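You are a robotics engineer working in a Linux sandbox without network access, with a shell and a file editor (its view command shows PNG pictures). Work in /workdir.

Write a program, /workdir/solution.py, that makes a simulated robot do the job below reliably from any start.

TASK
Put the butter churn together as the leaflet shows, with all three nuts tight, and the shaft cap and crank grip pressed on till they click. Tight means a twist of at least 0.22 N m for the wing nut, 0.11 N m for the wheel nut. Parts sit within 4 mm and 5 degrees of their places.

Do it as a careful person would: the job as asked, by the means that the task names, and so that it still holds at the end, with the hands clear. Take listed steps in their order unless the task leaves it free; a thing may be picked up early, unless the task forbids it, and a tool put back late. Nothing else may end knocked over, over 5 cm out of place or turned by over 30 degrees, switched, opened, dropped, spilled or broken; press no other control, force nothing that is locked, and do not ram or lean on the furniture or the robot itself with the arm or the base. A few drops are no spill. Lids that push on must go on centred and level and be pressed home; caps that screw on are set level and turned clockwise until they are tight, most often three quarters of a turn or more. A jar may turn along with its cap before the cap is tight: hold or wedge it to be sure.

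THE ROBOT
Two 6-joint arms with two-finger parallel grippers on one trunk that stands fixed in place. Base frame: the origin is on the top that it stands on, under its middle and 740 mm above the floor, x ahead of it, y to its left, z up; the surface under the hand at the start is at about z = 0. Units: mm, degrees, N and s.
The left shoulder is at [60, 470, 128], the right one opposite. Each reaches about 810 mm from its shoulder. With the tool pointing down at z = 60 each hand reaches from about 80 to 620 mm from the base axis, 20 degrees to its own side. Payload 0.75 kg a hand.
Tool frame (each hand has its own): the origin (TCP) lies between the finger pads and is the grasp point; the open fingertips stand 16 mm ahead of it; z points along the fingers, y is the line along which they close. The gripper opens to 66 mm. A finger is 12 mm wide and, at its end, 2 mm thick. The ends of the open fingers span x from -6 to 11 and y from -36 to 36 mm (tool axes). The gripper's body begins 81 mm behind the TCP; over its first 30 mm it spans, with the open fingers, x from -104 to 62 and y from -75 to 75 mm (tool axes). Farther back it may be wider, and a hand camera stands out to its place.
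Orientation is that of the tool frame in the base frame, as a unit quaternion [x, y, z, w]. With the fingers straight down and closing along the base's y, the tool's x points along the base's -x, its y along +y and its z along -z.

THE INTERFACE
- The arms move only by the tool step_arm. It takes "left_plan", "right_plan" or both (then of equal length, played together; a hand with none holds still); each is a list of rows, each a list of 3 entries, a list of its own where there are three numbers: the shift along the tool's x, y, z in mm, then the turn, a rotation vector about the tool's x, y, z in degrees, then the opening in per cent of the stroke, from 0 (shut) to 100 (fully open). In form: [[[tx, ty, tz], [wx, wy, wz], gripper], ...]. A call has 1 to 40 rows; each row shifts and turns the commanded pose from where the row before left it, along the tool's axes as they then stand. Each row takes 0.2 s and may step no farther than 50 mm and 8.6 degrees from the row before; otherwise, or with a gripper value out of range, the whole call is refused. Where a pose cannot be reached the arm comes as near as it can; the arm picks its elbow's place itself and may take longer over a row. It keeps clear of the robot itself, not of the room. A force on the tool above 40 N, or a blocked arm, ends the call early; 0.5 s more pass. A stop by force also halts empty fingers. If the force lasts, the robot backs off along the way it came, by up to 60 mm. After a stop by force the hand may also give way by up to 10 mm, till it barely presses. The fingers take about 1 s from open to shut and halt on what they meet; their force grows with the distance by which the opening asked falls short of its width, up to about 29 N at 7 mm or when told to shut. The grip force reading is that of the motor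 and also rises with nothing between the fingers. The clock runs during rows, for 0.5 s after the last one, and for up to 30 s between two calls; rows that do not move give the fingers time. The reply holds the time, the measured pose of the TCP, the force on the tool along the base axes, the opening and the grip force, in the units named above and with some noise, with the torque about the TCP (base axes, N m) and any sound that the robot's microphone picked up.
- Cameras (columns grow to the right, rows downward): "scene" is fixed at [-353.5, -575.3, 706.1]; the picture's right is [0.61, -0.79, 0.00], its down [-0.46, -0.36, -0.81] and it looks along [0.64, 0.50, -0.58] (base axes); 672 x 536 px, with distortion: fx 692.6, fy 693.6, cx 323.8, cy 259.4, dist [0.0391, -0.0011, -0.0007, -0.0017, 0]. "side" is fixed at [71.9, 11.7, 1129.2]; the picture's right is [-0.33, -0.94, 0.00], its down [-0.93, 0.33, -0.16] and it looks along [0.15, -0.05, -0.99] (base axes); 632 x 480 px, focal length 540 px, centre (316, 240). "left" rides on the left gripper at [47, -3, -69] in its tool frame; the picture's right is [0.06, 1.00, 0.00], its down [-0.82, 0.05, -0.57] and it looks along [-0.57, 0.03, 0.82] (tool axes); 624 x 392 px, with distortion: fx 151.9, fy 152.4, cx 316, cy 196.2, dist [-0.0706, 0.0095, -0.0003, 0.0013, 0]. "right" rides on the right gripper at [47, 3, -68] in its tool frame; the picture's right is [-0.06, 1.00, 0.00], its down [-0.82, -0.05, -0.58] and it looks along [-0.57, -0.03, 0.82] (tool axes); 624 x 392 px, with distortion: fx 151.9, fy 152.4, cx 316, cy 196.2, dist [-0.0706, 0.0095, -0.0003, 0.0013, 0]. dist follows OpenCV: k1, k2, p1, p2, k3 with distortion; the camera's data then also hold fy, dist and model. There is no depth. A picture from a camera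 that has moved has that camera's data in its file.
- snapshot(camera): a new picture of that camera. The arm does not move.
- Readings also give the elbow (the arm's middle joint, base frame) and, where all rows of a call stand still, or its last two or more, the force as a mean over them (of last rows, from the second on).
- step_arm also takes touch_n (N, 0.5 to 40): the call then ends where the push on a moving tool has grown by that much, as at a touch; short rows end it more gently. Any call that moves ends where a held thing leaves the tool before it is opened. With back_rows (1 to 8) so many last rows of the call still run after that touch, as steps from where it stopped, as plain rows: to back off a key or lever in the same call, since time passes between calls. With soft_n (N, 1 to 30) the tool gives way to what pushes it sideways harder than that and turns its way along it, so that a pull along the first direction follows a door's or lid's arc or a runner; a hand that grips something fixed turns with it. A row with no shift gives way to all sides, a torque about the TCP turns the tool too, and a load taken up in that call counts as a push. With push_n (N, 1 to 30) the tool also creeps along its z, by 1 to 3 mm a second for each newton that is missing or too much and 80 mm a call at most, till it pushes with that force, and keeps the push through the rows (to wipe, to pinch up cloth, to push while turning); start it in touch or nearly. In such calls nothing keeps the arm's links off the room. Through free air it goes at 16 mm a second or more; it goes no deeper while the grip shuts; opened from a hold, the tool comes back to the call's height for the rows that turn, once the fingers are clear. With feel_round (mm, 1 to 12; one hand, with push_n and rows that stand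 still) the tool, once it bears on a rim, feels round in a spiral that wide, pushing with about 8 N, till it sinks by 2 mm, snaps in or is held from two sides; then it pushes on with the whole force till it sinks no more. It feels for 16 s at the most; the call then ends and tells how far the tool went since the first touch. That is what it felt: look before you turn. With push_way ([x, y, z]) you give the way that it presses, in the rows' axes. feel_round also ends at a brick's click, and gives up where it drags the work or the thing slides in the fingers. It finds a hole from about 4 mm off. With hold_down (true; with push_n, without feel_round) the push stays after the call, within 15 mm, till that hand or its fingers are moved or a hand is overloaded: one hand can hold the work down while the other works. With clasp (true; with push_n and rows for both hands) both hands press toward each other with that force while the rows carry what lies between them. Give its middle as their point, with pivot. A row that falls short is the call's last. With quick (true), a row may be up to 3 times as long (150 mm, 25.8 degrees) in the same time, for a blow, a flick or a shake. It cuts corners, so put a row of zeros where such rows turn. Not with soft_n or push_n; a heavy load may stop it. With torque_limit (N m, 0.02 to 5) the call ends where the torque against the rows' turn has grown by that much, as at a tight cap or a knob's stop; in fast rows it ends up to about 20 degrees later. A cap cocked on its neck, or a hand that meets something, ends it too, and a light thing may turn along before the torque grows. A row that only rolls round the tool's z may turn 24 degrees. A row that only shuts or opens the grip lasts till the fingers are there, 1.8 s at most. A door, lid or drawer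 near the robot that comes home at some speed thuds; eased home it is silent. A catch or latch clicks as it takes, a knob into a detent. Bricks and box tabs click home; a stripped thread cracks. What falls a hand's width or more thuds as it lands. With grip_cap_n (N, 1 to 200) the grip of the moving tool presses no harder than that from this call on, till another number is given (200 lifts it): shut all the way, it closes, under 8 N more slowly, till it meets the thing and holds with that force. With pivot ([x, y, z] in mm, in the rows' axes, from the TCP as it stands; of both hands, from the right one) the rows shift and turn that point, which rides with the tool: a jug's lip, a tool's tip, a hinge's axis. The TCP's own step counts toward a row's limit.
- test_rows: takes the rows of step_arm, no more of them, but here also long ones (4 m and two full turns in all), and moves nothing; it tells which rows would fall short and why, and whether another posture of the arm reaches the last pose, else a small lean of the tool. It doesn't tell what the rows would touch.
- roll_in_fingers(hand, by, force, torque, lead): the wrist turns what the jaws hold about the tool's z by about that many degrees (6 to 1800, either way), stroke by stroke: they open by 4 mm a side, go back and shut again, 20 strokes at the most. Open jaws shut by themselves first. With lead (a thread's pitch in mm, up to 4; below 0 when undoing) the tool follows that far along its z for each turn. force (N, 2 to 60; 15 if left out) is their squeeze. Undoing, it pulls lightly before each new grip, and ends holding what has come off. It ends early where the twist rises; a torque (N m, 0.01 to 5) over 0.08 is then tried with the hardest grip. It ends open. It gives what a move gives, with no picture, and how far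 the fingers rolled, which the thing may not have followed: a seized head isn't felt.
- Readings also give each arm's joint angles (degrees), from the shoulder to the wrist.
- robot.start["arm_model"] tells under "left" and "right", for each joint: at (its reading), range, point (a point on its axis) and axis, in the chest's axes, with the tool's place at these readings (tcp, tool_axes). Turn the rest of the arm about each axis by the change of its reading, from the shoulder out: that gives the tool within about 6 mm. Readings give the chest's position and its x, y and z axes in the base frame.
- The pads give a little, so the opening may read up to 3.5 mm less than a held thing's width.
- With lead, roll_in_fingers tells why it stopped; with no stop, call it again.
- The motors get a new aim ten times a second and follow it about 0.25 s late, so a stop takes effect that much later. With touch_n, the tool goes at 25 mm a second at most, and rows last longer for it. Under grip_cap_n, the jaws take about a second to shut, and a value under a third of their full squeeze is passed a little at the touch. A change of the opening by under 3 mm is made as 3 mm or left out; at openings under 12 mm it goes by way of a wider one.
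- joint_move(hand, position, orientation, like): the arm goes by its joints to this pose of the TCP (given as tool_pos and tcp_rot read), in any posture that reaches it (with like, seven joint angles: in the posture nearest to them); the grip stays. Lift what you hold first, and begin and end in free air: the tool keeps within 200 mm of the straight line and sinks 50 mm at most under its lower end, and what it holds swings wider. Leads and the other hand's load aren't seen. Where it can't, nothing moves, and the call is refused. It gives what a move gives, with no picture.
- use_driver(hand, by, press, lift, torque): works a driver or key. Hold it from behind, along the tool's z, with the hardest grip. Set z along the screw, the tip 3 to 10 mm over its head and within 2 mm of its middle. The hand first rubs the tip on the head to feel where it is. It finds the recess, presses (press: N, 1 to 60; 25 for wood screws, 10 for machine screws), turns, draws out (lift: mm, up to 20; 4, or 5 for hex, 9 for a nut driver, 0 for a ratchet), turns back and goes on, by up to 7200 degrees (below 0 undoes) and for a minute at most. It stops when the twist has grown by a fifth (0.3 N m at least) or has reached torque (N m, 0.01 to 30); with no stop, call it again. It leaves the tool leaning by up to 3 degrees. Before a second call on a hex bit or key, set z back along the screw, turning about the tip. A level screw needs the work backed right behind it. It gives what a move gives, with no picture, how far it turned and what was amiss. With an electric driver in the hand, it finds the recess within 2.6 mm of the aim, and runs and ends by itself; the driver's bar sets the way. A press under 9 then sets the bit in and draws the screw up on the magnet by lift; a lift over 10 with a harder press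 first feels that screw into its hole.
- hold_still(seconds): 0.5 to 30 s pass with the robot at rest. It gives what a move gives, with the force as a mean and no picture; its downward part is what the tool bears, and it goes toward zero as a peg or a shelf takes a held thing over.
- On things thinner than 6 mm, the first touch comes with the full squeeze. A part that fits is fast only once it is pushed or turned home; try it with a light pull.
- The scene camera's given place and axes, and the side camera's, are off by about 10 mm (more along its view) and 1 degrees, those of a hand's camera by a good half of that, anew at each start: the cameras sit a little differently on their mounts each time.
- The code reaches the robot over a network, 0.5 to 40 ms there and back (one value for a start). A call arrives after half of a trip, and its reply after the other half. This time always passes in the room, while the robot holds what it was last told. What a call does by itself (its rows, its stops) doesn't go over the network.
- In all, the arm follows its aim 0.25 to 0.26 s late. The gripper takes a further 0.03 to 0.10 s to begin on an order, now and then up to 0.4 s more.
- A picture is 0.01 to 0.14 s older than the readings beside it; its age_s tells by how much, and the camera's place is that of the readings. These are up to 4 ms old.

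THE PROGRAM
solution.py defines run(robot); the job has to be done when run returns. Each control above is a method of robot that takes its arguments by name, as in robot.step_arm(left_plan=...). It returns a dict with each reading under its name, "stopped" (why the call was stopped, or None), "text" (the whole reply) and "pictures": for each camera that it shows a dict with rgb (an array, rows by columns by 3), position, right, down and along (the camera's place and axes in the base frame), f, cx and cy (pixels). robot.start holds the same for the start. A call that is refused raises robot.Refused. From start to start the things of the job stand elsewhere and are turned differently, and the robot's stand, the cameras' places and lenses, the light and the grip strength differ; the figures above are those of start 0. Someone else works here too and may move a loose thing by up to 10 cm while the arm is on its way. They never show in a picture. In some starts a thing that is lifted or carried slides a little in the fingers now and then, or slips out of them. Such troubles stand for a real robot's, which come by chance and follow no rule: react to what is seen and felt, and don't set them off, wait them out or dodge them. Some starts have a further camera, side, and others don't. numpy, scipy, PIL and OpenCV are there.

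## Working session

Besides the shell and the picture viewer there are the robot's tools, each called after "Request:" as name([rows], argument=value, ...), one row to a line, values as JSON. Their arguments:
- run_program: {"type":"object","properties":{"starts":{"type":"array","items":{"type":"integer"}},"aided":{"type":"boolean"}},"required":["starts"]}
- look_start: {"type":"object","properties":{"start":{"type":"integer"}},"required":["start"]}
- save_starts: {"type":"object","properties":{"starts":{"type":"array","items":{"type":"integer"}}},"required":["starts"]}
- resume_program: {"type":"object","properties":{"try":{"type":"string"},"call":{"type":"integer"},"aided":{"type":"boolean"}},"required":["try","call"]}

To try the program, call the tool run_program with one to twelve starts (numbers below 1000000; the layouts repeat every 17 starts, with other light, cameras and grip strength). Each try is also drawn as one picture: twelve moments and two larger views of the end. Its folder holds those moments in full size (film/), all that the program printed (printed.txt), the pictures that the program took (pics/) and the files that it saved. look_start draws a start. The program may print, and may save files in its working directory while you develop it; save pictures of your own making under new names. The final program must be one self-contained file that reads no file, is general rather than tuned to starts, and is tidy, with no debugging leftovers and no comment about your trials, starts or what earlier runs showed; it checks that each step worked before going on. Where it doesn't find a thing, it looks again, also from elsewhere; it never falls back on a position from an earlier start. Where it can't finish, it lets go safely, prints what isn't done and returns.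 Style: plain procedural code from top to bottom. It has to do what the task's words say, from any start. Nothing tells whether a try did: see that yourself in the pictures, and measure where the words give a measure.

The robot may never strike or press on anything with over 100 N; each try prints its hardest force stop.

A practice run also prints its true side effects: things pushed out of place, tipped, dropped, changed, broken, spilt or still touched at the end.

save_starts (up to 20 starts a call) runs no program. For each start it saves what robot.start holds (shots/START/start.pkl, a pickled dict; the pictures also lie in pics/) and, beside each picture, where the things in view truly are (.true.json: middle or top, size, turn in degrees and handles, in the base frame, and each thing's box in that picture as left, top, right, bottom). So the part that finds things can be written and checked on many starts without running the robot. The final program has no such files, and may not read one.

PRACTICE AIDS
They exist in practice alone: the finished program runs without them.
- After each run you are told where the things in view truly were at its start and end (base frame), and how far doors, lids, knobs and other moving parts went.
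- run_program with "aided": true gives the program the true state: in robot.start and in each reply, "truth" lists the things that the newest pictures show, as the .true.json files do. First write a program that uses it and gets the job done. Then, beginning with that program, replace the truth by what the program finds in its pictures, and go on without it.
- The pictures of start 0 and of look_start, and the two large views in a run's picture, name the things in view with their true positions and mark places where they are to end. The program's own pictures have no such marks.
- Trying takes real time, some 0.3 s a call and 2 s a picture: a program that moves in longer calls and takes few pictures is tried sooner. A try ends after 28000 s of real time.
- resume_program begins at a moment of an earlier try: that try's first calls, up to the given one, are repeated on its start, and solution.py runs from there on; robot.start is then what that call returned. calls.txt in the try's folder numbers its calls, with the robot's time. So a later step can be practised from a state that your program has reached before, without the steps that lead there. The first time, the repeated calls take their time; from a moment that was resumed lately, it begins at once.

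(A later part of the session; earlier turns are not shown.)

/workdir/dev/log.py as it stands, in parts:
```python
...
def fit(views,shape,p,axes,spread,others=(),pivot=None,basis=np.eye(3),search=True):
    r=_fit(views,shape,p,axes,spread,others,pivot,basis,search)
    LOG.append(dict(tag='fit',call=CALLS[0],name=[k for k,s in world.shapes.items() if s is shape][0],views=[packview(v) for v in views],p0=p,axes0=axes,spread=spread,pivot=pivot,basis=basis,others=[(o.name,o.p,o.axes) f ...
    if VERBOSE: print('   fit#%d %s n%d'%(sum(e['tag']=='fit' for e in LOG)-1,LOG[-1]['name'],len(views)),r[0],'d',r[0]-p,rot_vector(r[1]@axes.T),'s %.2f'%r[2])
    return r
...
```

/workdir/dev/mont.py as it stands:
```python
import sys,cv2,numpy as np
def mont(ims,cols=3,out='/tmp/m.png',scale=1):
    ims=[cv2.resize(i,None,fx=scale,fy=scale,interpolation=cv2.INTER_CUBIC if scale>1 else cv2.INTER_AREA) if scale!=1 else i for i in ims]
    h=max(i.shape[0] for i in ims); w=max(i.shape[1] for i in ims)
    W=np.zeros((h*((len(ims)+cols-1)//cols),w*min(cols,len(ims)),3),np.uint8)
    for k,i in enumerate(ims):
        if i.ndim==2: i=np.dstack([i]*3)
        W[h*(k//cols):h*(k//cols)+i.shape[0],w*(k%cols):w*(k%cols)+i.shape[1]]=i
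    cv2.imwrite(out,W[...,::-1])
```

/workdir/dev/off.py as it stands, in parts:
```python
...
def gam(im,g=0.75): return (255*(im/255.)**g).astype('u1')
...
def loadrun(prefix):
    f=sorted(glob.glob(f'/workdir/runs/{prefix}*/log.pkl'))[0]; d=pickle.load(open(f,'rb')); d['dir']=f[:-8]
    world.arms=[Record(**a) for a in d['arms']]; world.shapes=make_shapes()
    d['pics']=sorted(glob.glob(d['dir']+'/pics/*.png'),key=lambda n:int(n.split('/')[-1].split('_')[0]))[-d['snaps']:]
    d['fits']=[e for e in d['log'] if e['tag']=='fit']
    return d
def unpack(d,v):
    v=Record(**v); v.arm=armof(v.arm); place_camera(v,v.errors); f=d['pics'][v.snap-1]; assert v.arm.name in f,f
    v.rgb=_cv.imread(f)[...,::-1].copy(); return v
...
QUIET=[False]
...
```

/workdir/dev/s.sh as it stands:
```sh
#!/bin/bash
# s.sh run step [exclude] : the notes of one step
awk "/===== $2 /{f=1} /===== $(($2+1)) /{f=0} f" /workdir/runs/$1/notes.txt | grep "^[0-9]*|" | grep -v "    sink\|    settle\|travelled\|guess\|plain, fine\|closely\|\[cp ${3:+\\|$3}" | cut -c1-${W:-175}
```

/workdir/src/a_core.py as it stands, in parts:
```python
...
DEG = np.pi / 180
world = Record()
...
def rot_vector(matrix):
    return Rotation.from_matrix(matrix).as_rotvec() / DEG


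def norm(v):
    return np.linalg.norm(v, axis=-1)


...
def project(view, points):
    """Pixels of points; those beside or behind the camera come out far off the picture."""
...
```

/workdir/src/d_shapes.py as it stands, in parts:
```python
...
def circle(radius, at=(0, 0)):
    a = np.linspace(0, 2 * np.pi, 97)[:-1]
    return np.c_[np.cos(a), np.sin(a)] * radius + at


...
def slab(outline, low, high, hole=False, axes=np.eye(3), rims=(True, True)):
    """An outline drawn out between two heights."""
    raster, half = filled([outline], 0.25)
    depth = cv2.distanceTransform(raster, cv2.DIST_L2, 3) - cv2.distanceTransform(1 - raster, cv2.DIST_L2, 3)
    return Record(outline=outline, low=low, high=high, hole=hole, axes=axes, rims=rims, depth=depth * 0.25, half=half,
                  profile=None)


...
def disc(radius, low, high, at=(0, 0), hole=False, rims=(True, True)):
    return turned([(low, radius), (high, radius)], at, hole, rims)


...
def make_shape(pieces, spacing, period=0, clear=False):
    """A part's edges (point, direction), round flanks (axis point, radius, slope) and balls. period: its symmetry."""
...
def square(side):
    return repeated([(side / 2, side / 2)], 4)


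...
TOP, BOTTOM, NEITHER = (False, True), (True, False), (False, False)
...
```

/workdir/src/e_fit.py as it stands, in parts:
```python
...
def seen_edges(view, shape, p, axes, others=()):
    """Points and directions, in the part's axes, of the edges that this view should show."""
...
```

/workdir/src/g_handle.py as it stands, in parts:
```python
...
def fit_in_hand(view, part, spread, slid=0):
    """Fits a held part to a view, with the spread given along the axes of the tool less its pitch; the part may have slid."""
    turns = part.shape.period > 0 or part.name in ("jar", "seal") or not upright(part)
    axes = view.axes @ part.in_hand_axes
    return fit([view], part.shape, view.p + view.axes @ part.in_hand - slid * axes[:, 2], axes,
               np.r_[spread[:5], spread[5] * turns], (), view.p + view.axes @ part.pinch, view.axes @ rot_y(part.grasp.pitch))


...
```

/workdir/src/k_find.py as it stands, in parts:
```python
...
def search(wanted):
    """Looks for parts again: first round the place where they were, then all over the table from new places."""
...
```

View /tmp/m.png

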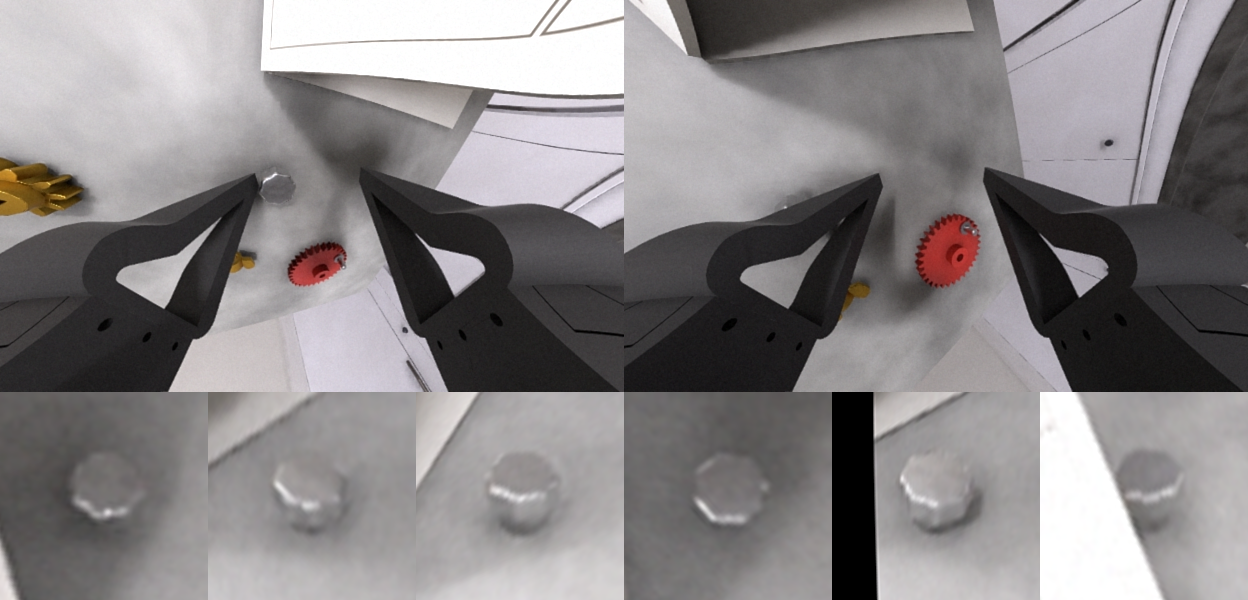

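```bash
cd /workdir; grep "examine wheel nut\|shift wheel nut\|rests\|TROUBLE\|=====\|hover wheel nut\|put back" runs/049_start94/notes.txt | awk 'NR>4' | grep -v "wing nut\|=====.*\(paddle\|seal\|jar\|shaft\|cork\|cap\|spacer\|pinion\|lid\)\|^ \|^[A-Z]" | cut -c1-150 | head -48; W=150 dev/s.sh 049_start94 16 | head -5;  awk '/===== 16 /{f=1} f' runs/049_start94/notes.txt | grep guess | head -16
```

```text
179|80 TROUBLE the wheel nut cannot be made out
270|120 examine wheel nut 2 [ 520.23 -358.37    0.  ] [0. 0. 1.] -2.02 0.24 <at(523,-355) z-9.0 y-91.0 t72>
339|152 examine wheel nut 2 [ 520.29 -363.5     0.  ] [0. 0. 1.] -11.83 0.28 <at(523,-355) z-9.0 y-91.0 t72>
407|184 examine wheel nut 2 [ 520.44 -363.44    0.  ] [0. 0. 1.] -13.55 0.29 <at(523,-355) z-9.0 y-91.0 t72>
407|184 ===== 1 placing the base clock 854 cpu 86
448|194 rests [416.8  299.07   0.  ] 0.48 <at(416,299) z0.0 y15.0 t0>
476|202 rests [138.96 239.92   0.  ] 0.82 <at(138,239) z0.0 y16.0 t0>
537|216 rests [ 84.32 120.04   7.62] 0.52 <at(86,129) z-6.0 y176.0 t90; at(511,-425) z0.0 y8.0 t90>
926|289 rests [ 78.03 121.45   0.  ] 0.66 <at(77,120) z0.0 y77.0 t0; at(511,-425) z0.0 y8.0 t90>
1103|320 rests [ 241.62 -100.5     0.  ] 0.64 <rel(72,1) z140.0 y-177.0 t0; at(243,-100) z0.0 y-105.0 t0>
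1143|331 rests [221.58 -59.66   0.  ] 0.62 <rel(72,1) z140.0 y-177.0 t0; at(222,-60) z0.0 y-119.0 t0>
1550|405 rests [222.08 -59.82   0.  ] 0.78 <at(223,-60) z0.0 y-124.0 t0>
1597|415 ===== 15 the wheel clock 2886 cpu 167
1650|425 ===== 16 the wheel nut clock 2994 cpu 171
1655|427 examine wheel nut 2 [ 520.75 -358.84    0.  ] [0. 0. 1.] -29.7 0.25 <at(523,-355) z-9.0 y-91.0 t72>
1671|435 examine wheel nut 2 [ 519.76 -360.72    0.  ] [0. 0. 1.] -1.45 0.29 <at(523,-355) z-9.0 y-91.0 t72>
1671|435 shift wheel nut right 0 0 [ 519.76 -360.72    0.  ] -> [220. -60.   0.] [0. 0. 1.]
1674|436 hover wheel nut right 0 0.29
1697|441 rests [222.38 -65.07   0.  ] 0.41 <at(222,-55) z-9.0 y50.0 t72>
1701|443 examine wheel nut 2 [221.53 -65.24   0.  ] [0. 0. 1.] 135.93 0.19 <at(222,-55) z-9.0 y50.0 t72>
1719|451 examine wheel nut 2 [216.06 -53.89   0.  ] [0. 0. 1.] -0.56 0.20 <at(222,-55) z-9.0 y50.0 t72>
1740|459 examine wheel nut 2 [223.9  -54.28   0.  ] [0. 0. 1.] 15.6 0.17 <at(222,-55) z-9.0 y50.0 t72>
1740|459 TROUBLE the wheel nut cannot be made out
1769|471 examine wheel nut 2 [ 535.46 -166.48    0.  ] [0. 0. 1.] -18.37 0.33 <at(222,-55) z-9.0 y50.0 t72>
1769|471 TROUBLE the wheel nut cannot be taken
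1785|477 examine wheel nut 2 [ 540.36 -165.73    0.  ] [0. 0. 1.] -21.34 0.24 <at(222,-55) z-9.0 y50.0 t72>
1870|515 examine wheel nut 2 [223.45 -54.57   0.  ] [0. 0. 1.] 15.64 0.15 <at(222,-55) z-9.0 y50.0 t72>
1890|523 examine wheel nut 2 [628.54 195.61   0.  ] [0. 0. 1.] 0.1 0.08 <at(222,-55) z-9.0 y50.0 t72>
1890|523 TROUBLE the wheel nut cannot be made out
1916|535 examine wheel nut 2 [524.12 136.93   0.  ] [0. 0. 1.] -14.55 0.21 <at(222,-55) z-9.0 y50.0 t72>
1931|541 examine wheel nut 2 [527.06  19.33   0.  ] [0. 0. 1.] -3.75 0.27 <at(222,-55) z-9.0 y50.0 t72>
1938|544 examine wheel nut 0 [733.9  -64.24   0.  ] [0. 0. 1.] 0.0 0.00 <at(222,-55) z-9.0 y50.0 t72>
1938|544 TROUBLE the wheel nut cannot be made out
1965|556 examine wheel nut 2 [532.13 -99.86   0.  ] [0. 0. 1.] -3.56 0.20 <at(222,-55) z-9.0 y50.0 t72>
1986|564 examine wheel nut 2 [528.49  19.69   0.  ] [0. 0. 1.] -16.77 0.25 <at(222,-55) z-9.0 y50.0 t72>
1994|567 examine wheel nut 0 [733.86 -65.05   0.  ] [0. 0. 1.] 0.0 0.00 <at(222,-55) z-9.0 y50.0 t72>
1994|567 TROUBLE the wheel nut cannot be made out
2023|579 examine wheel nut 2 [529.29  -7.18   0.  ] [0. 0. 1.] -13.9 0.28 <at(222,-55) z-9.0 y50.0 t72>
2023|579 TROUBLE the wheel nut cannot be taken
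2040|585 examine wheel nut 2 [528.97  -7.29   0.  ] [0. 0. 1.] -15.46 0.20 <at(222,-55) z-9.0 y50.0 t72>
2061|593 examine wheel nut 2 [529.33  18.78   0.  ] [0. 0. 1.] 1.0 0.21 <at(222,-55) z-9.0 y50.0 t72>
2069|596 examine wheel nut 0 [733.3  -64.56   0.  ] [0. 0. 1.] 0.0 0.00 <at(222,-55) z-9.0 y50.0 t72>
2069|596 TROUBLE the wheel nut cannot be made out
2097|608 examine wheel nut 2 [532.51  57.26   0.  ] [0. 0. 1.] -0.77 0.23 <at(222,-55) z-9.0 y50.0 t72>
2108|612 examine wheel nut 2 [530.03  94.83   0.  ] [0. 0. 1.] -0.26 0.37 <at(222,-55) z-9.0 y50.0 t72>
2108|612 TROUBLE the wheel nut cannot be taken
2120|618 examine wheel nut 2 [528.67  93.6    0.  ] [0. 0. 1.] 0.31 0.38 <at(222,-55) z-9.0 y50.0 t72>
2120|618 TROUBLE the wheel nut cannot be taken
1650|425 ===== 16 the wheel nut clock 2994 cpu 171
1655|427 examine wheel nut 2 [ 520.75 -358.84    0.  ] [0. 0. 1.] -29.7 0.25 <at(523,-355) z-9.0 y-91.0 t72>
1671|435 examine wheel nut 2 [ 519.76 -360.72    0.  ] [0. 0. 1.] -1.45 0.29 <at(523,-355) z-9.0 y-91.0 t72>
1671|435 shift wheel nut right 0 0 [ 519.76 -360.72    0.  ] -> [220. -60.   0.] [0. 0. 1.]
1674|436 hover wheel nut right 0 0.29
1667|433 guess wheel nut [747.24  55.65   0.  ] 0.64 0.10 3
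1667|433 guess wheel nut [381.67 -25.59   0.  ] 0.61 0.16 1
1667|433 guess wheel nut [ 520.29 -362.72    0.  ] 0.58 0.27 4
1667|433 guess wheel nut [ 571.96 -303.66    0.  ] 0.56 0.07 3
1667|433 guess wheel nut [ 532.29 -110.41    0.  ] 0.56 0.18 2
1667|433 guess wheel nut [ 432.12 -303.87    0.  ] 0.56 0.07 2
1667|433 guess wheel nut [552.14 153.94   0.  ] 0.55 0.17 1
1667|433 guess wheel nut [ 511.41 -183.77    0.  ] 0.52 0.14 1
1715|449 guess wheel nut [219.88 -52.42   0.  ] 0.57 0.28 5
1715|449 guess wheel nut [380.43 -10.76   0.  ] 0.57 0.08 2
1715|449 guess wheel nut [ 299.68 -263.72    0.  ] 0.55 0.07 1
1715|449 guess wheel nut [ 281.25 -230.8     0.  ] 0.55 0.05 4
1715|449 guess wheel nut [ 224.21 -278.21    0.  ] 0.54 0.03 2
1715|449 guess wheel nut [ 220.22 -315.97    0.  ] 0.52 0.08 1
1715|449 guess wheel nut [ -8.77 253.07   0.  ] 0.49 0.08 1
1715|449 guess wheel nut [ 545.54 -263.36    0.  ] 0.49 0.23 2
```

```bash
cd /workdir; cat > dev/t76.py <<'E'
import glob,re,numpy as np
for name in ('wheel nut','cap'):
  out=[]
  for f in sorted(glob.glob('/workdir/runs/04[4-9]_start*/notes.txt')):
    L=open(f).read().split('\n')
    if not L[0].startswith('0|0 ====='): continue
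    ex=[l for l in L if 'examine '+name in l and '<at' in l]
    G=[l for l in L if 'guess '+name in l]
    if not ex or not G: continue
    c=G[0].split()[0]; G=[l for l in G if l.split()[0]==c]
    t=np.array(re.search(r'<at\((-?\d+),(-?\d+)',ex[0]).groups(),float)
    rows=[(np.array(re.search(r'\[(.*)\]',l).group(1).split(),float)[:2],*map(float,l.split(']')[1].split())) for l in G]
    k=[i for i,r in enumerate(rows) if np.linalg.norm(r[0]-t)<10]
    s=[float(l.split(' <')[0].split()[-1]) for l in ex]
    fs=max([r[2] for i,r in enumerate(rows) if i not in k]+[0])
    out.append('%s:%s/%.2f/%.2f'%(f.split('start')[1].split('/')[0],'%d,%.2f'%(k[0],rows[k[0]][2]) if k else 'NONE',fs,s[0]))
  print(name,'start:rank,support/best false/examine'); print(' '.join(out))
E
python3 dev/t76.py; sed -n '/^def find_leaflet/,/^def /p' src/j_survey.py
```

```text
wheel nut start:rank,support/best false/examine
46:1,0.46/0.31/0.50 48:2,0.56/0.06/0.52 50:0,0.44/0.11/0.56 55:0,0.41/0.20/0.55 44:2,0.48/0.07/0.51 45:2,0.43/0.31/0.44 48:2,0.57/0.06/0.53 49:1,0.50/0.04/0.60 51:NONE/0.59/0.50 54:3,0.44/0.17/0.51 56:NONE/0.13/0.48 57:1,0.44/0.21/0.52 58:3,0.41/0.22/0.40 59:1,0.42/0.19/0.50 60:3,0.30/0.19/0.55 61:1,0.48/0.23/0.49 62:2,0.41/0.27/0.43 63:1,0.55/0.04/0.57 64:0,0.44/0.26/0.55 65:0,0.65/0.00/0.60 67:1,0.40/0.09/0.53 70:NONE/0.25/0.21 71:3,0.39/0.25/0.42 73:NONE/0.39/0.52 74:1,0.48/0.06/0.49 75:2,0.36/0.21/0.42 76:4,0.39/0.25/0.50 77:NONE/0.20/0.21 79:1,0.40/0.26/0.42 80:1,0.44/0.32/0.48 81:1,0.47/0.26/0.48 85:2,0.60/0.10/0.53 82:0,0.61/0.55/0.57 84:3,0.48/0.18/0.61 86:3,0.47/0.15/0.53 87:2,0.51/0.17/0.51 88:1,0.44/0.22/0.56 89:0,0.34/0.40/0.48 90:3,0.37/0.25/0.43 91:0,0.45/0.18/0.53 92:5,0.40/0.22/0.46 93:3,0.31/0.12/0.43 94:NONE/0.25/0.20
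cap start:rank,support/best false/examine
46:0,0.59/0.00/0.71 48:0,0.57/0.00/0.75 50:0,0.60/0.00/0.66 55:0,0.57/0.00/0.73 44:0,0.58/0.00/0.75 45:0,0.50/0.00/0.73 48:0,0.56/0.00/0.75 49:2,0.50/0.07/0.70 51:0,0.62/0.00/0.57 52:0,0.57/0.00/0.78 54:0,0.44/0.00/0.68 56:0,0.62/0.00/0.59 57:0,0.55/0.00/0.73 58:0,0.64/0.00/0.69 59:0,0.64/0.00/0.59 60:0,0.58/0.00/0.72 61:0,0.53/0.00/0.67 62:0,0.47/0.00/0.73 63:0,0.60/0.00/0.76 64:0,0.59/0.00/0.81 65:0,0.58/0.00/0.66 67:0,0.49/0.00/0.60 69:0,0.60/0.00/0.83 72:0,0.49/0.00/0.62 70:NONE/0.39/0.26 71:0,0.39/0.18/0.71 73:0,0.63/0.00/0.60 74:6,0.53/0.17/0.65 75:0,0.55/0.00/0.59 76:0,0.65/0.00/0.56 77:0,0.57/0.00/0.76 79:0,0.46/0.00/0.67 80:0,0.62/0.00/0.81 81:0,0.53/0.00/0.68 85:0,0.69/0.00/0.64 82:NONE/0.54/-0.00 84:0,0.61/0.24/0.71 86:2,0.63/0.13/0.77 87:1,0.58/0.33/0.66 88:0,0.43/0.18/0.71 89:0,0.48/0.16/0.66 90:NONE/0.17/0.52 91:0,0.56/0.17/0.58 92:0,0.54/0.14/0.67 93:0,0.60/0.00/0.51 94:0,0.52/0.28/0.22
def find_leaflet(tracks, slack):
    """Finds the leaning sheet among the corners that stand above the table, and marks it and its stand as obstacles."""
    points = np.vstack([triangulate(*track) for track in tracks])
    points = points[(points[:, 2] > 40) & (points[:, 2] < LEAFLET_HEIGHT + slack) & (norm(points[:, :2] - [300, 0]) < 600)]
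    best = np.zeros(0, int), 0, 0
    for yaw in range(-100, 101):
        offsets = points @ polar(1, yaw, -LEAFLET_LEAN)
        counts = (abs(offsets - offsets[:, None]) < slack).sum(1)
        if len(points) and counts.max() > len(best[0]):
            near = np.flatnonzero(abs(offsets - offsets[counts.argmax()]) < slack)
            best = near, yaw, np.median(offsets[near])
    near, yaw, offset = best
    if len(near) < 40:
        raise Trouble("the leaflet's stand is not found")
    along = points[near] @ polar(1, yaw + 90)
    middle = np.percentile(along[abs(along - np.median(along)) < LEAFLET_WIDTH * 0.8], [1.5, 98.5]).mean()
    side = LEAFLET_WIDTH / 2 - 10
    balls = [rod((22 + LEAFLET_LEAN * z, -side, z), (22 + LEAFLET_LEAN * z, side, z), 20, 28) for z in range(0, LEAFLET_HEIGHT, 25)]
    balls += [rod((150, y, 0), (150, y, 250), 20, 40) for y in (-150, 150)] + [rod((x, -side, -10), (x, side, -10), 20, 50) for x in (70, 120, 170)]
    world.leaflet_balls = moved(np.vstack(balls), rot_z(yaw) @ [offset, middle, 0], rot_z(yaw)) + [0, 0, 0, 2 * slack - 12]
    note('leaflet', len(points), len(near), yaw, offset, middle)


def survey_views(arm, poses, margin):
```

```bash
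cd /workdir; for d in runs/04[4-9]_start*; do r=$(basename $d); W=200 dev/s.sh $r 3 2>/dev/null | awk -v r=$r '/hover shaft/{h=" p"$5} /in place/{s=s" "$5} /hold shaft/{n++; if(n>1){x=$0; sub(/.*hold shaft/,"",x); gsub(/  */," ",x); s=s x}} /TROUBLE/{s=s" T"} END{if(n>1)print r,h,s}'; done | sed 's/_start/_/; s/\[ /[/g; s/\(\.[0-9]\)[0-9]/\1/g' | cut -c1-210; cat > dev/t77.py <<'E'
exec(open('/workdir/dev/off.py').read())
d=loadrun('049_start83')
F=[(k,e) for k,e in enumerate(d['fits']) if e['name']=='shaft' and 178<=e['call']<=180 and (e['spread'][4]>10 or e['spread'][4]<2)]
ims=[]
for k,e in F[:4]:
    v=unpack(d,e['views'][0]); p,A,s=e['out']; im=cv2.resize(gam(v.rgb)[20:260,236:396],None,fx=2,fy=2,interpolation=cv2.INTER_CUBIC); raw=im.copy()
    P,W=seen_edges(v,world.shapes['shaft'],p,A)
    for u in (project(v,P@A.T+p)-[236,20])*2+.5: cv2.circle(im,(int(u[0]),int(u[1])),0,(255,0,0),-1)
    ims+=[raw,im] if len(ims)==0 else [im]
cv2.imwrite('/tmp/m.png',np.hstack(ims)[...,::-1])
E
python3 dev/t77.py
```

```text
044_44  p0  0.4 [-5.9 0.7 7.0] [-0.3 -4.7 0.0] 0.6 0.6
044_45  p0  0.2 [-2.9 -0.8 0.5] [0.4 -1.3 -0.5] 0.6 0.6
044_46  p0  0.0 [-3.2 -1.2 0.4 ] [0.6 -1.5 -0.6] 0.6 0.7
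044_47  p0  0.2 [-3.4 -0.1 0.2] [0.0 -1.5 -0.2] 0.5 0.3 [2. -0.5 0.3] [0.2 0.5 0.5 ] 0.5
044_48  p0  0.5 0.1 [-3.3 -0.6 0.3] [0.3 -1.4 0.1] 0.4
044_49  p0  0.0 [-2.1 -0.9 0.0] [0.4 -1. 1.0] 0.5 0.5
044_50  p40  0.2 [-3.1 -0.3 2.0] [-0.1 -1.2 -0.4] 0.5 0.5
044_51  p0  0.1 [-2.6 -0.1 -0.7] [-0.0 -1.8 3.9] 0.6 0.4 [-0.3 0.3 -0.0] [-0.0 -0.1 -2.5] 0.4
044_52  p0  0.2 [-5.6 -0.6 5.0] [-0.0 -4.5 -1.0] 0.5 0.3 [5.7 2.3 -0.1 ] [-0.8 1.8 -0.5] 0.5 T
044_53  p15  0.1 [-1.4 -0.8 1.4] [0.2 -1.0 -0.8] 0.5 0.1 [0.8 -0.8 0.2] [0.3 0.0 -0.7] 0.4
044_54  p0  0.6 0.1 [-2.9 0.0 -0.0] [-0.0 -1.0 0.0] 0.4
044_55  p0  0.3 [-3.4 0.2 -0.1 ] [0.1 -1. -0.1] 0.5 0.7
046_44  p0  0.3 [-3.3 -0.6 -0.1] [0.4 -1.0 0.2] 0.6 0.7
046_45  p0  0.5 T [-0.1 0.4 0.0] [0.1 -0.1 0.4] 0.5 0.4 [-2.6 -0.1 0.3] [0.0 -1.1 0.6] 0.5 0.5
046_47  p0  0.4 [-3.0 -0.1 -0.1] [0.1 -0.9 -0.2] 0.5 0.7
046_48  p0  0.2 [-2.2 -0.3 0.3] [0.1 -1.1 -0.0] 0.5 0.7
046_49  p0  0.0 [-2.7 -0.7 0.1] [0.3 -1.2 1.2] 0.5 0.3 [5.8 1.2 -0.6] [-0.4 1.7 1.1] 0.5 0.2 [0.8 -1.0 -0.7] [0.4 0.5 1.2] 0.5
046_51  p0  0.2 [-2.4 0.0 -0.2] [0.1 -0.7 1.2] 0.6 0.4 [0.1 0.5 -0.0] [-0.2 0.0 -2.0] 0.3
046_52  p0  0.3 [-2.3 -0.3 -0.0] [0.1 -0.6 0.1] 0.4 0.6
046_53  p15  0.1 [-1.8 -0.7 0.7] [0.2 -0.7 -0.5] 0.6 0.3 [-0.0 -0.5 0.8] [0.1 -0.5 -0.6] 0.4
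046_54  p0  0.4 [-2.4 0.4 -0.3] [-0.2 -0.7 -0.2] 0.5 0.4 [-0.7 -0.0 -0.1] [0.0 -0.2 0.3] 0.4
046_56  p0  0.4 [-2.8 -0.3 0.4] [0.1 -1.2 0.2] 0.6 0.6
046_57  p0  0.1 [-2.6 0.5 -0.2] [-0.1 -0.7 -0.0] 0.5 0.5
046_58  p0  0.2 [-3.1 0.0 0.3] [0.0 -1.2 -0.7] 0.5 0.4 [-0.9 -0.0 -0.0] [0.0 -0.4 -2.2] 0.5
047_59  p0  0.2 [-3.4 -0.3 -0.1] [0.2 -1.0 0.2] 0.5 0.7
047_60  p0  0.0 [-2.6 -0.7 0.6] [0.3 -1.4 1.6] 0.6 0.4 [1.6 -0.4 -0.1] [0.1 0.4 1.7] 0.5
047_61  p0  0.0 [-3.2 -0.3 0.2] [0.2 -1.4 0.2] 0.7 0.4 [1.3 -0.7 -0.0] [0.2 0.3 0.5] 0.5
047_62  p0  0.3 [-2.5 -0.1 -0.1] [0.1 -0.7 0.5] 0.5 0.7
047_63  p0  0.3 [-1.8 0.1 0.1] [-0.0 -0.7 0.4] 0.6 0.5
047_64  p0  0.0 [-3.8 -0.9 0.3 ] [0.4 -1.7 0.1] 0.5 0.7
047_65  p0  0.3 [-2.0 -0.1 0.2] [0.0 -0.8 0.1] 0.5 0.5
047_67  p40  0.3 [-2.8 1.0 1.6] [-0.0 -1.0 0.8] 0.5 0.6
047_68  p0  0.1 [-2.7 -0.6 0.3] [0.3 -1.1 0.1] 0.5 0.1 [-10.4 1.3 15.1] [-0.4 -5.5 -0.4 ] 0.4 0.4 [5.4 -1.9 0.4] [0.7 1.4 0.6] 0.7 0.2 [5.1 -3.8 0.3 ] [1.4 1.2 1.1] 0.7 0.2 [6.3 -3.2 0.1] [1.1 1.5 0.7] 0.5 0.1 
047_69  p0  0.5 0.0 [10.1 -1.6 3.9 ] [0.8 4.6 7.2] 0.4 T
047_72  p0  0.0 [-3.6 0.5 0.3] [-0.2 -1.5 -0.4 ] 0.4 0.7
048_70  p15  0.5 0.1 [-0.6 0.5 0.0] [-0.1 -0.2 0.7] 0.4
048_71  p0  0.1 [-2.5 0.1 0.3] [-0.0 -1.2 0.0] 0.5 0.4 [-0.7 -0.2 0.3 ] [0.1 -0.6 -0.4] 0.4
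048_73  p0  0.4 [-2.3 -0.1 0.2] [0.0 -1.1 0.1] 0.6 0.7
048_74  p0  0.1 [-3.5 -0.7 0.5] [0.4 -1.7 -0.5] 0.5 0.2 [-1.0 -0.5 0.3] [0.2 -0.6 -1.1] 0.5
048_75  p0  0.1 [-10.1 1.6 23.5] [-0.9 -4.5 12.8] 0.5 0.5
048_76  p0  0.1 [-2.1 -0.4 0.3] [0.2 -1.0 -0.1] 0.5 0.5
048_77  p0  0.5 0.3 [-2.9 -0.2 -0.1] [0.2 -0.9 0.3 ] 0.5
048_78  p0  0.1 [-3.0 -0.1 0.6] [0.1 -1.3 -0.1] 0.5 0.3 [-0.9 0.1 -0.0] [-0.0 -0.5 -0.7] 0.5
048_79  p0  0.2 [-4.1 -0.8 7.7] [0.5 -2.6 -14.7] 0.5 0.0 [-2.0 -0.2 0.2] [0.1 -0.8 0.1] 0.4
048_80  p0  0.3 [-2.4 -1.1 -0.6] [0.6 -0.6 -0.6] 0.5 0.4 [-1.3 -0.3 0.9] [0.2 -1.3 -0.2] 0.5
048_81  p0  0.2 [-7.4 -0.1 13.1] [-0.0 -4.3 14.9] 0.7 0.3 [-0.6 -0.3 -0.0] [0.1 -0.3 -0.5] 0.4
048_85  p0  0.1 [-2.8 -0.7 -0.1] [0.4 -0.8 1.5] 0.5 0.5
049_82  p0  0.3 [-6.1 -1.6 11.2] [1. -3.2 12.1] 0.6 0.6
049_83  p0  0.2 [-8.9 -0.1 13.7] [-0.0 -5.0 0.1] 0.5 0.2 [-10.7 0.6 11.5] [-0.1 -3.8 2.3] 0.4 0.4 [1.7 0.6 0.2] [-0.1 0.6 -0.1] 0.3 T T T
049_84  p40  0.3 [-3.2 -1.1 1.9] [0.5 -1.3 -0.2] 0.5 0.4 [0.0 -0.7 0.4 ] [-0.1 -0.1 -0.7] 0.5
049_86  p0  0.5 0.0 [-3.5 -0.2 0.4 ] [0.1 -1.5 0.0] 0.5
049_87  p15  0.7 0.3 [-0.7 0.5 0.0] [-0.3 -0.1 -0.1] 0.3
049_88  p0  0.4 [-2.7 -0.2 0.6] [0.1 -1.2 -0.0] 0.4 0.6
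049_89  p0  0.1 [-3.5 -0.4 0.5] [0.2 -1.7 -0.0] 0.5 0.5
049_90  p0  0.3 [-3.1 0.2 -0.0] [0. -0.9 0.5] 0.6 0.8
049_91  p0  0.0 [-3.1 -0.5 -0.1] [0.2 -1.0 0.3] 0.5 0.5
049_92  p0  0.5 0.2 [-3.1 0.4 -0.3] [-0.0 -0.9 -1.3] 0.5
049_93  p0  0.1 [-2.4 0.1 0.3] [-0.0 -0.8 -0.0] 0.5 0.5
049_94  p0  0.1 [-2.1 -0.6 0.0] [0.3 -1.1 1.0] 0.5 0.5
```

View /tmp/m.png

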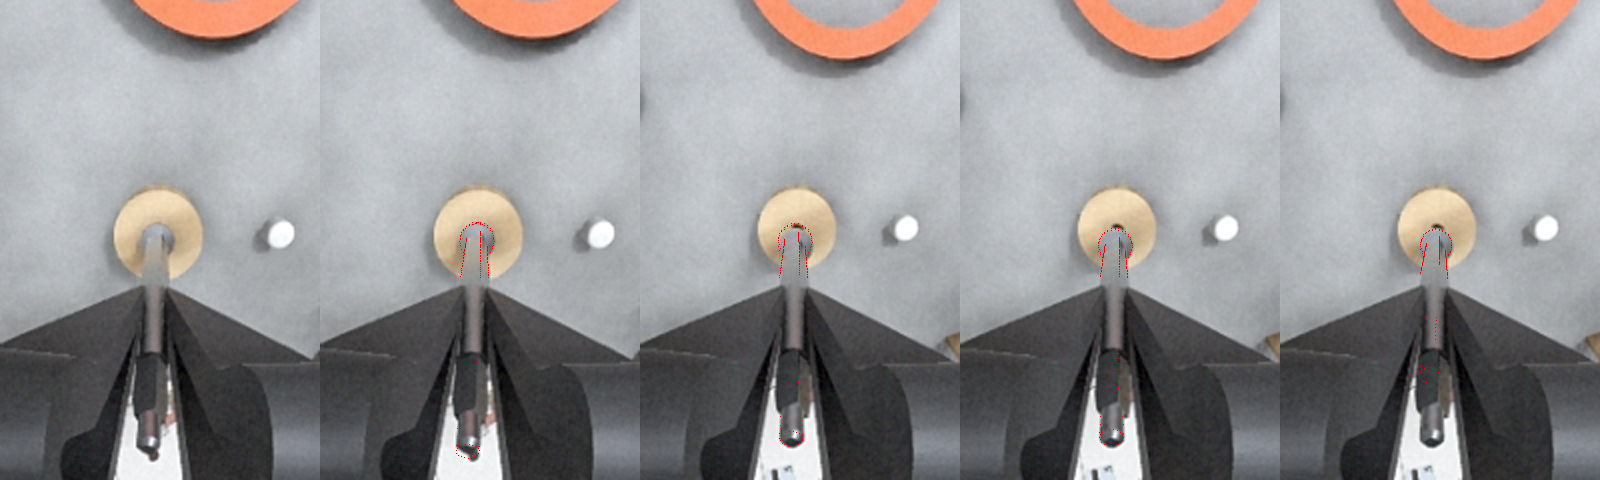

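```bash
cd /workdir; for r in 044_start44 044_start52 047_start68 048_start75 048_start79 048_start81 049_start82 049_start90 049_start91 049_start93; do echo $r $(W=200 dev/s.sh $r 3 | grep "in place\|down \|entered" | sed 's/^[0-9|]* //; s/in place shaft//; s/  */ /g; s/<rel([-0-9,]*)//; s/ y-\?[0-9.]*//; s/\] \[.*/]/; s/\.0//g' | head -6| tr '\n' '|') | cut -c1-230; done; grep -h "^[0-9|]* down " runs/04[89]*/notes.txt | awk '0'; for d in runs/049_start*; do W=200 dev/s.sh $(basename $d) 3 | grep " down " | sed 's/^[0-9|]* down//; s/  */ /g' | tr '\n' ' '; done
```

```text
044_start44 0.41 90 z29 t0>| 0.68 60 z58 t3>|entered [-0.93 -0.63 -5.34]|down [ 0.72 -0.9 -31]|
044_start52 0.24 75 z30 t1>| 0.34 49 z55 t3>|entered [ 0.73 -1.5 -5.19]|down [ 0.73 -1.5 19.31]|
047_start68 0.14 105 z28 t1>| 0.13 110 z16 t5>| 0.41 35 z24 t6>|entered [ 0.57 -2.97 -0.99]| 0.27 53 z27 t7>|entered [ 1.14 -6.27 -47]|
048_start75 0.18 86 z28 t1>| 0.55 55 z72 t3>|entered [ 0.9 -0.4 -16.31]|down [ 2.62 -1.91 -3.82]|
048_start79 0.25 87 z19 t1>| 04 77 z50 t0>|entered [ -0.19 0.42 -15.31]|down [ 1.46 -1.73 0.87]|
048_start81 0.25 76 z31 t1>| 0.32 42 z61 t3>|entered [ -03 -0.49 -159]|down [ 0.61 -1.31 -3.1 ]|
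049_start82 0.39 106 z30 t0>| 0.60 72 z61 t3>|entered [ 0.69 -1.16 -15.26]|down [ 0.57 -19 -2.78]|
049_start90 0.37 82 z30 t1>| 0.86 84 z49 t0>|entered [ 04 -0.45 -15.52]|down [ 2.33 -5. -0.35]|
049_start91 05 94 z30 t1>| 0.59 74 z47 t0>|entered [ 01 -0.72 -14.98]|down [ 1.93 -53 -0.69]|
049_start93 0.14 134 z27 t0>| 0.51 116 z50 t0>|entered [ 0.18 0.29 -14.77]|down [ 1.73 -3.87 -0.6 ]|
 [ 0.57 -1.09 -2.78] [ 0.9 -0.6 2.6]  [-0.9 -1.34 -3.1 ] [1. 0. 4.3]  [ 1.53 -5.9 0.12] [-0.4 1.6 4.6]  [ 1.83 -4.48 -0.67] [0.6 0.3 6.5]  [ 2.27 5.2 -0.2 ] [-0.2 2.3 6.6]  [ 2.75 -3.54 -1.13] [ 0.7 -0.2 3.1]  [ 1.79 -3.26 -0.56] [-0.3 0.2 5.5]  [ 2.33 -5. -0.35] [-0.2 0.6 7.1]  [ 1.93 -5.03 -0.69] [ 2.4 -1.7 5.7]  [ 2.47 -4.23 0.36] [-1.3 2.6 4.1]  [ 1.73 -3.87 -0.6 ] [0.7 1.4 6.2]  [ 4.06 -4.92 -0.38] [0.5 1.4 7.1] 
```

```bash
cd /workdir; sed -n '/^def disc/,/^def make_shapes/p' src/d_shapes.py | grep -v '^$' | head -40; cat > dev/t78.py <<'E'
exec(open('/workdir/dev/off.py').read())
QUIET[0]=True
END=make_shape([disc(3.5,128,136,rims=TOP),slab(square(5), 136, 151, rims=NEITHER), disc(2, 152, 158, rims=TOP)],0.7,90)
RIM=make_shape([disc(3.5,135,136,rims=TOP), disc(2, 157, 158, rims=TOP)],0.7,90)
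for r in sys.argv[1:]:
    d=loadrun(r); S=[e for e in d['fits'] if e['name']=='shaft' and len(e['views'])==1]
    first=[e for e in S if abs(e['spread'][0]-0.7)<1e-6 and e['spread'][1]==1][0]
    E=[e for e in S if e['call']>first['call'] and list(e['spread'][:5])==[1.5,1.5,1,1,1]][:1]
    if r=='047_start68': E=[e for e in S if e['call']>first['call'] and list(e['spread'][:5])==[1.5,1.5,1,1,1]][:2]
    for e in E:
        v=unpack(d,e['views'][0]); pitch=np.arctan2(*((v.axes.T@e['axes0'])[[0,2],2]*[1,-1]))/DEG
        part=Record(name='shaft',shape=world.shapes['shaft'],p=e['p0'],axes=e['axes0'],grasp=Record(pitch=-round(pitch/5)*5))
        part.in_hand,part.in_hand_axes=(part.p-v.p)@v.axes,v.axes.T@part.axes; part.pinch=(e['pivot']-v.p)@v.axes
        F=[fit_in_hand(v,part,[1.5,1.5,1,1,1,3])]+[fit_in_hand(v,part,(2,1,5,1.5,15,15),s) for s in (0,12,24,36)]
        out=r[2:].replace('start','')+' p%d'%part.grasp.pitch
        for p,A,s in F:
            out+=' |%3.0f %3.0f° %.2f %.2f %.2f'%((part.p-p)@part.axes[:,2],rot_vector(v.axes.T@A@part.in_hand_axes.T)[1],s,*[fit([v],sh,p,A,[.3,.3,.7,.1,.1,3],(),p+145*A[:,2],A,search=False)[2] for sh in (END,RIM)])
        print(out.replace('0.','.'),flush=True)
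E
python3 dev/t78.py 044_start44 044_start52 047_start68 048_start75 048_start79 048_start81 047_start69 > /tmp/o1 & python3 dev/t78.py 049_start82 049_start83 049_start84 049_start90 049_start91 047_start67 048_start70 049_start94 > /tmp/o2; wait; cat /tmp/o1 /tmp/o2
```

```text
def disc(radius, low, high, at=(0, 0), hole=False, rims=(True, True)):
    return turned([(low, radius), (high, radius)], at, hole, rims)
def depth_in(piece, points):
    """How far points lie inside a piece; negative outside."""
    local = points @ piece.axes
    if piece.profile is None:
        index = np.clip(np.round(local[:, :2] / 0.25).astype(int) + piece.half, 0, 2 * piece.half)
        across = piece.depth[index[:, 0], index[:, 1]]
    else:
        across = np.interp(local[:, 2], *piece.profile.T) - norm(local[:, :2] - piece.at)
    return across if piece.hole else np.minimum(across, np.minimum(local[:, 2] - piece.low, piece.high - local[:, 2]))
def inside(shape, points):
    solid = np.zeros(len(points), bool)
    near = np.flatnonzero((norm(points[:, :2]) < shape.radius) & (points[:, 2] > 0) & (points[:, 2] < shape.height))
    points = points[near]
    for piece in shape.pieces:
        if piece.hole:
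            solid[near] &= ~((depth_in(piece, points) > -0.4) & (points[:, 2] >= piece.low) & (points[:, 2] <= piece.high))
        else:
            solid[near] |= depth_in(piece, points) > 0.4
    return solid
def along_outline(outline, spacing):
    """Evenly spaced points of an outline, with its direction there."""
    closed = np.vstack([outline, outline[:1]])
    run = np.r_[0, np.cumsum(norm(np.diff(closed, axis=0)))]
    marks = np.arange(0.4, run[-1] - 0.3, spacing)
    ahead, behind = (np.c_[np.interp(marks + d, run, closed[:, 0]), np.interp(marks + d, run, closed[:, 1])] for d in (0.3, -0.3))
    return (ahead + behind) / 2, (ahead - behind) / norm(ahead - behind)[:, None]
def make_shape(pieces, spacing, period=0, clear=False):
    """A part's edges (point, direction), round flanks (axis point, radius, slope) and balls. period: its symmetry."""
    edges, flanks, balls = [np.zeros((0, 6))], [np.zeros((0, 5))], []
    for piece in pieces:
        round_piece = piece.profile is not None
        rims = [circle(r, piece.at) for r in piece.profile[[0, -1], 1]] if round_piece else [piece.outline] * 2
        for outline, z, shown in zip(rims, (piece.low, piece.high), piece.rims):
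            xy, way = along_outline(outline, min(spacing, np.ptp(outline) / 6))
            if shown:
                edges.append(np.c_[np.c_[xy, np.full(len(xy), z)] @ piece.axes.T, np.c_[way, 0 * way[:, 0]] @ piece.axes.T])
        if piece.hole:
            continue
4_44 p0 | -0  -1° .55 .00 .00 | -1  -2° .64 .00 .00 | 11  -3° .62 .55 .00 | 22  -4° .62 .65 .00 | 37  -5° .48 .33 .02
4_52 p0 | -0  -1° .50 .00 .00 | -0  -2° .50 .30 .00 |  8  -2° .55 .11 -.02 | 22  -3° .55 .56 -.05 | 35  -4° .44 .27 -.01
7_68 p0 |  0  -1° .57 .33 .15 | -0  -2° .59 .38 .19 |  0 -27° .53 .15 .11 | 18  -2° .48 .40 -.00 | 30 -12° .40 .34 .08
7_68 p0 | -0  -1° .24 .00 .00 |  3   6° .43 .00 .00 | 11   5° .44 .00 .00 | 26   3° .59 .00 .11 | 34   3° .57 .00 .20
8_75 p0 |  1  -2° .42 .45 .05 | -0  -3° .50 .51 .27 | 18  -6° .54 .50 -.05 | 23  -5° .53 .53 -.05 | 30  -4° .50 .51 -.09
8_79 p0 |  0  -0° .39 .15 .03 |  8  -3° .51 .35 .28 |  9  -2° .57 .56 .32 | 18  -2° .47 .21 .05 | 22 -24° .45 .18 .11
8_81 p0 | -0  -1° .57 .00 .00 |  0  -3° .75 .71 .00 | 13  -4° .74 .61 .00 | 22  -4° .62 .61 .00 | 37  -7° .57 .16 .00
7_69 p0 | -0  -1° .34 .27 -.26 | -1   5° .51 .24 .00 |  9   3° .50 .40 .14 | 22   2° .43 .33 -.30 | 32   1° .42 .36 -.01
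9_82 p0 | -0  -1° .52 .00 .00 | -0  -1° .55 .00 .00 | 11  -3° .61 .51 .00 | 21  -3° .64 .79 .26 | 34  -5° .53 .41 -.14
9_83 p0 |  1  -1° .39 .48 .28 |  0  -3° .51 .49 .32 | 14  -5° .53 .33 -.07 | 28  -6° .53 .50 .04 | 33  -5° .50 .63 .06
9_84 p40 | -1  -1° .57 .33 -.06 | -0  -2° .59 .35 -.09 |  8  -5° .52 .14 -.32 | 13  -5° .49 .28 -.18 | 23  -8° .47 .51 .03
9_90 p0 | -0  -1° .63 .48 .06 | -0  -2° .69 .64 .38 | 10  -3° .58 .32 .02 | 27  -5° .58 .61 .07 | 33  -4° .58 .65 .12
9_91 p0 | -0  -1° .50 .44 .11 | -1  -2° .58 .54 .25 | 13  -3° .52 .40 .14 | 21  -3° .51 .56 .09 | 33  -4° .46 .57 .14
7_67 p40 | -0  -1° .50 .51 .03 | -0  -2° .51 .49 .01 |  6  -4° .47 .34 -.05 | 16  -5° .38 .44 -.22 | 23  -7° .37 .33 -.01
8_70 p15 | -0  -0° .46 .56 .00 | -1  -0° .48 .54 .00 |  8  -2° .46 .55 .02 | 19  -8° .42 .48 -.04 | 28  -8° .38 .43 -.13
9_94 p0 |  0  -1° .56 .51 .21 | -1  -2° .59 .53 .20 |  8  -3° .53 .34 .08 | 27  -5° .57 .62 .08 | 31  -4° .57 .61 .09
```

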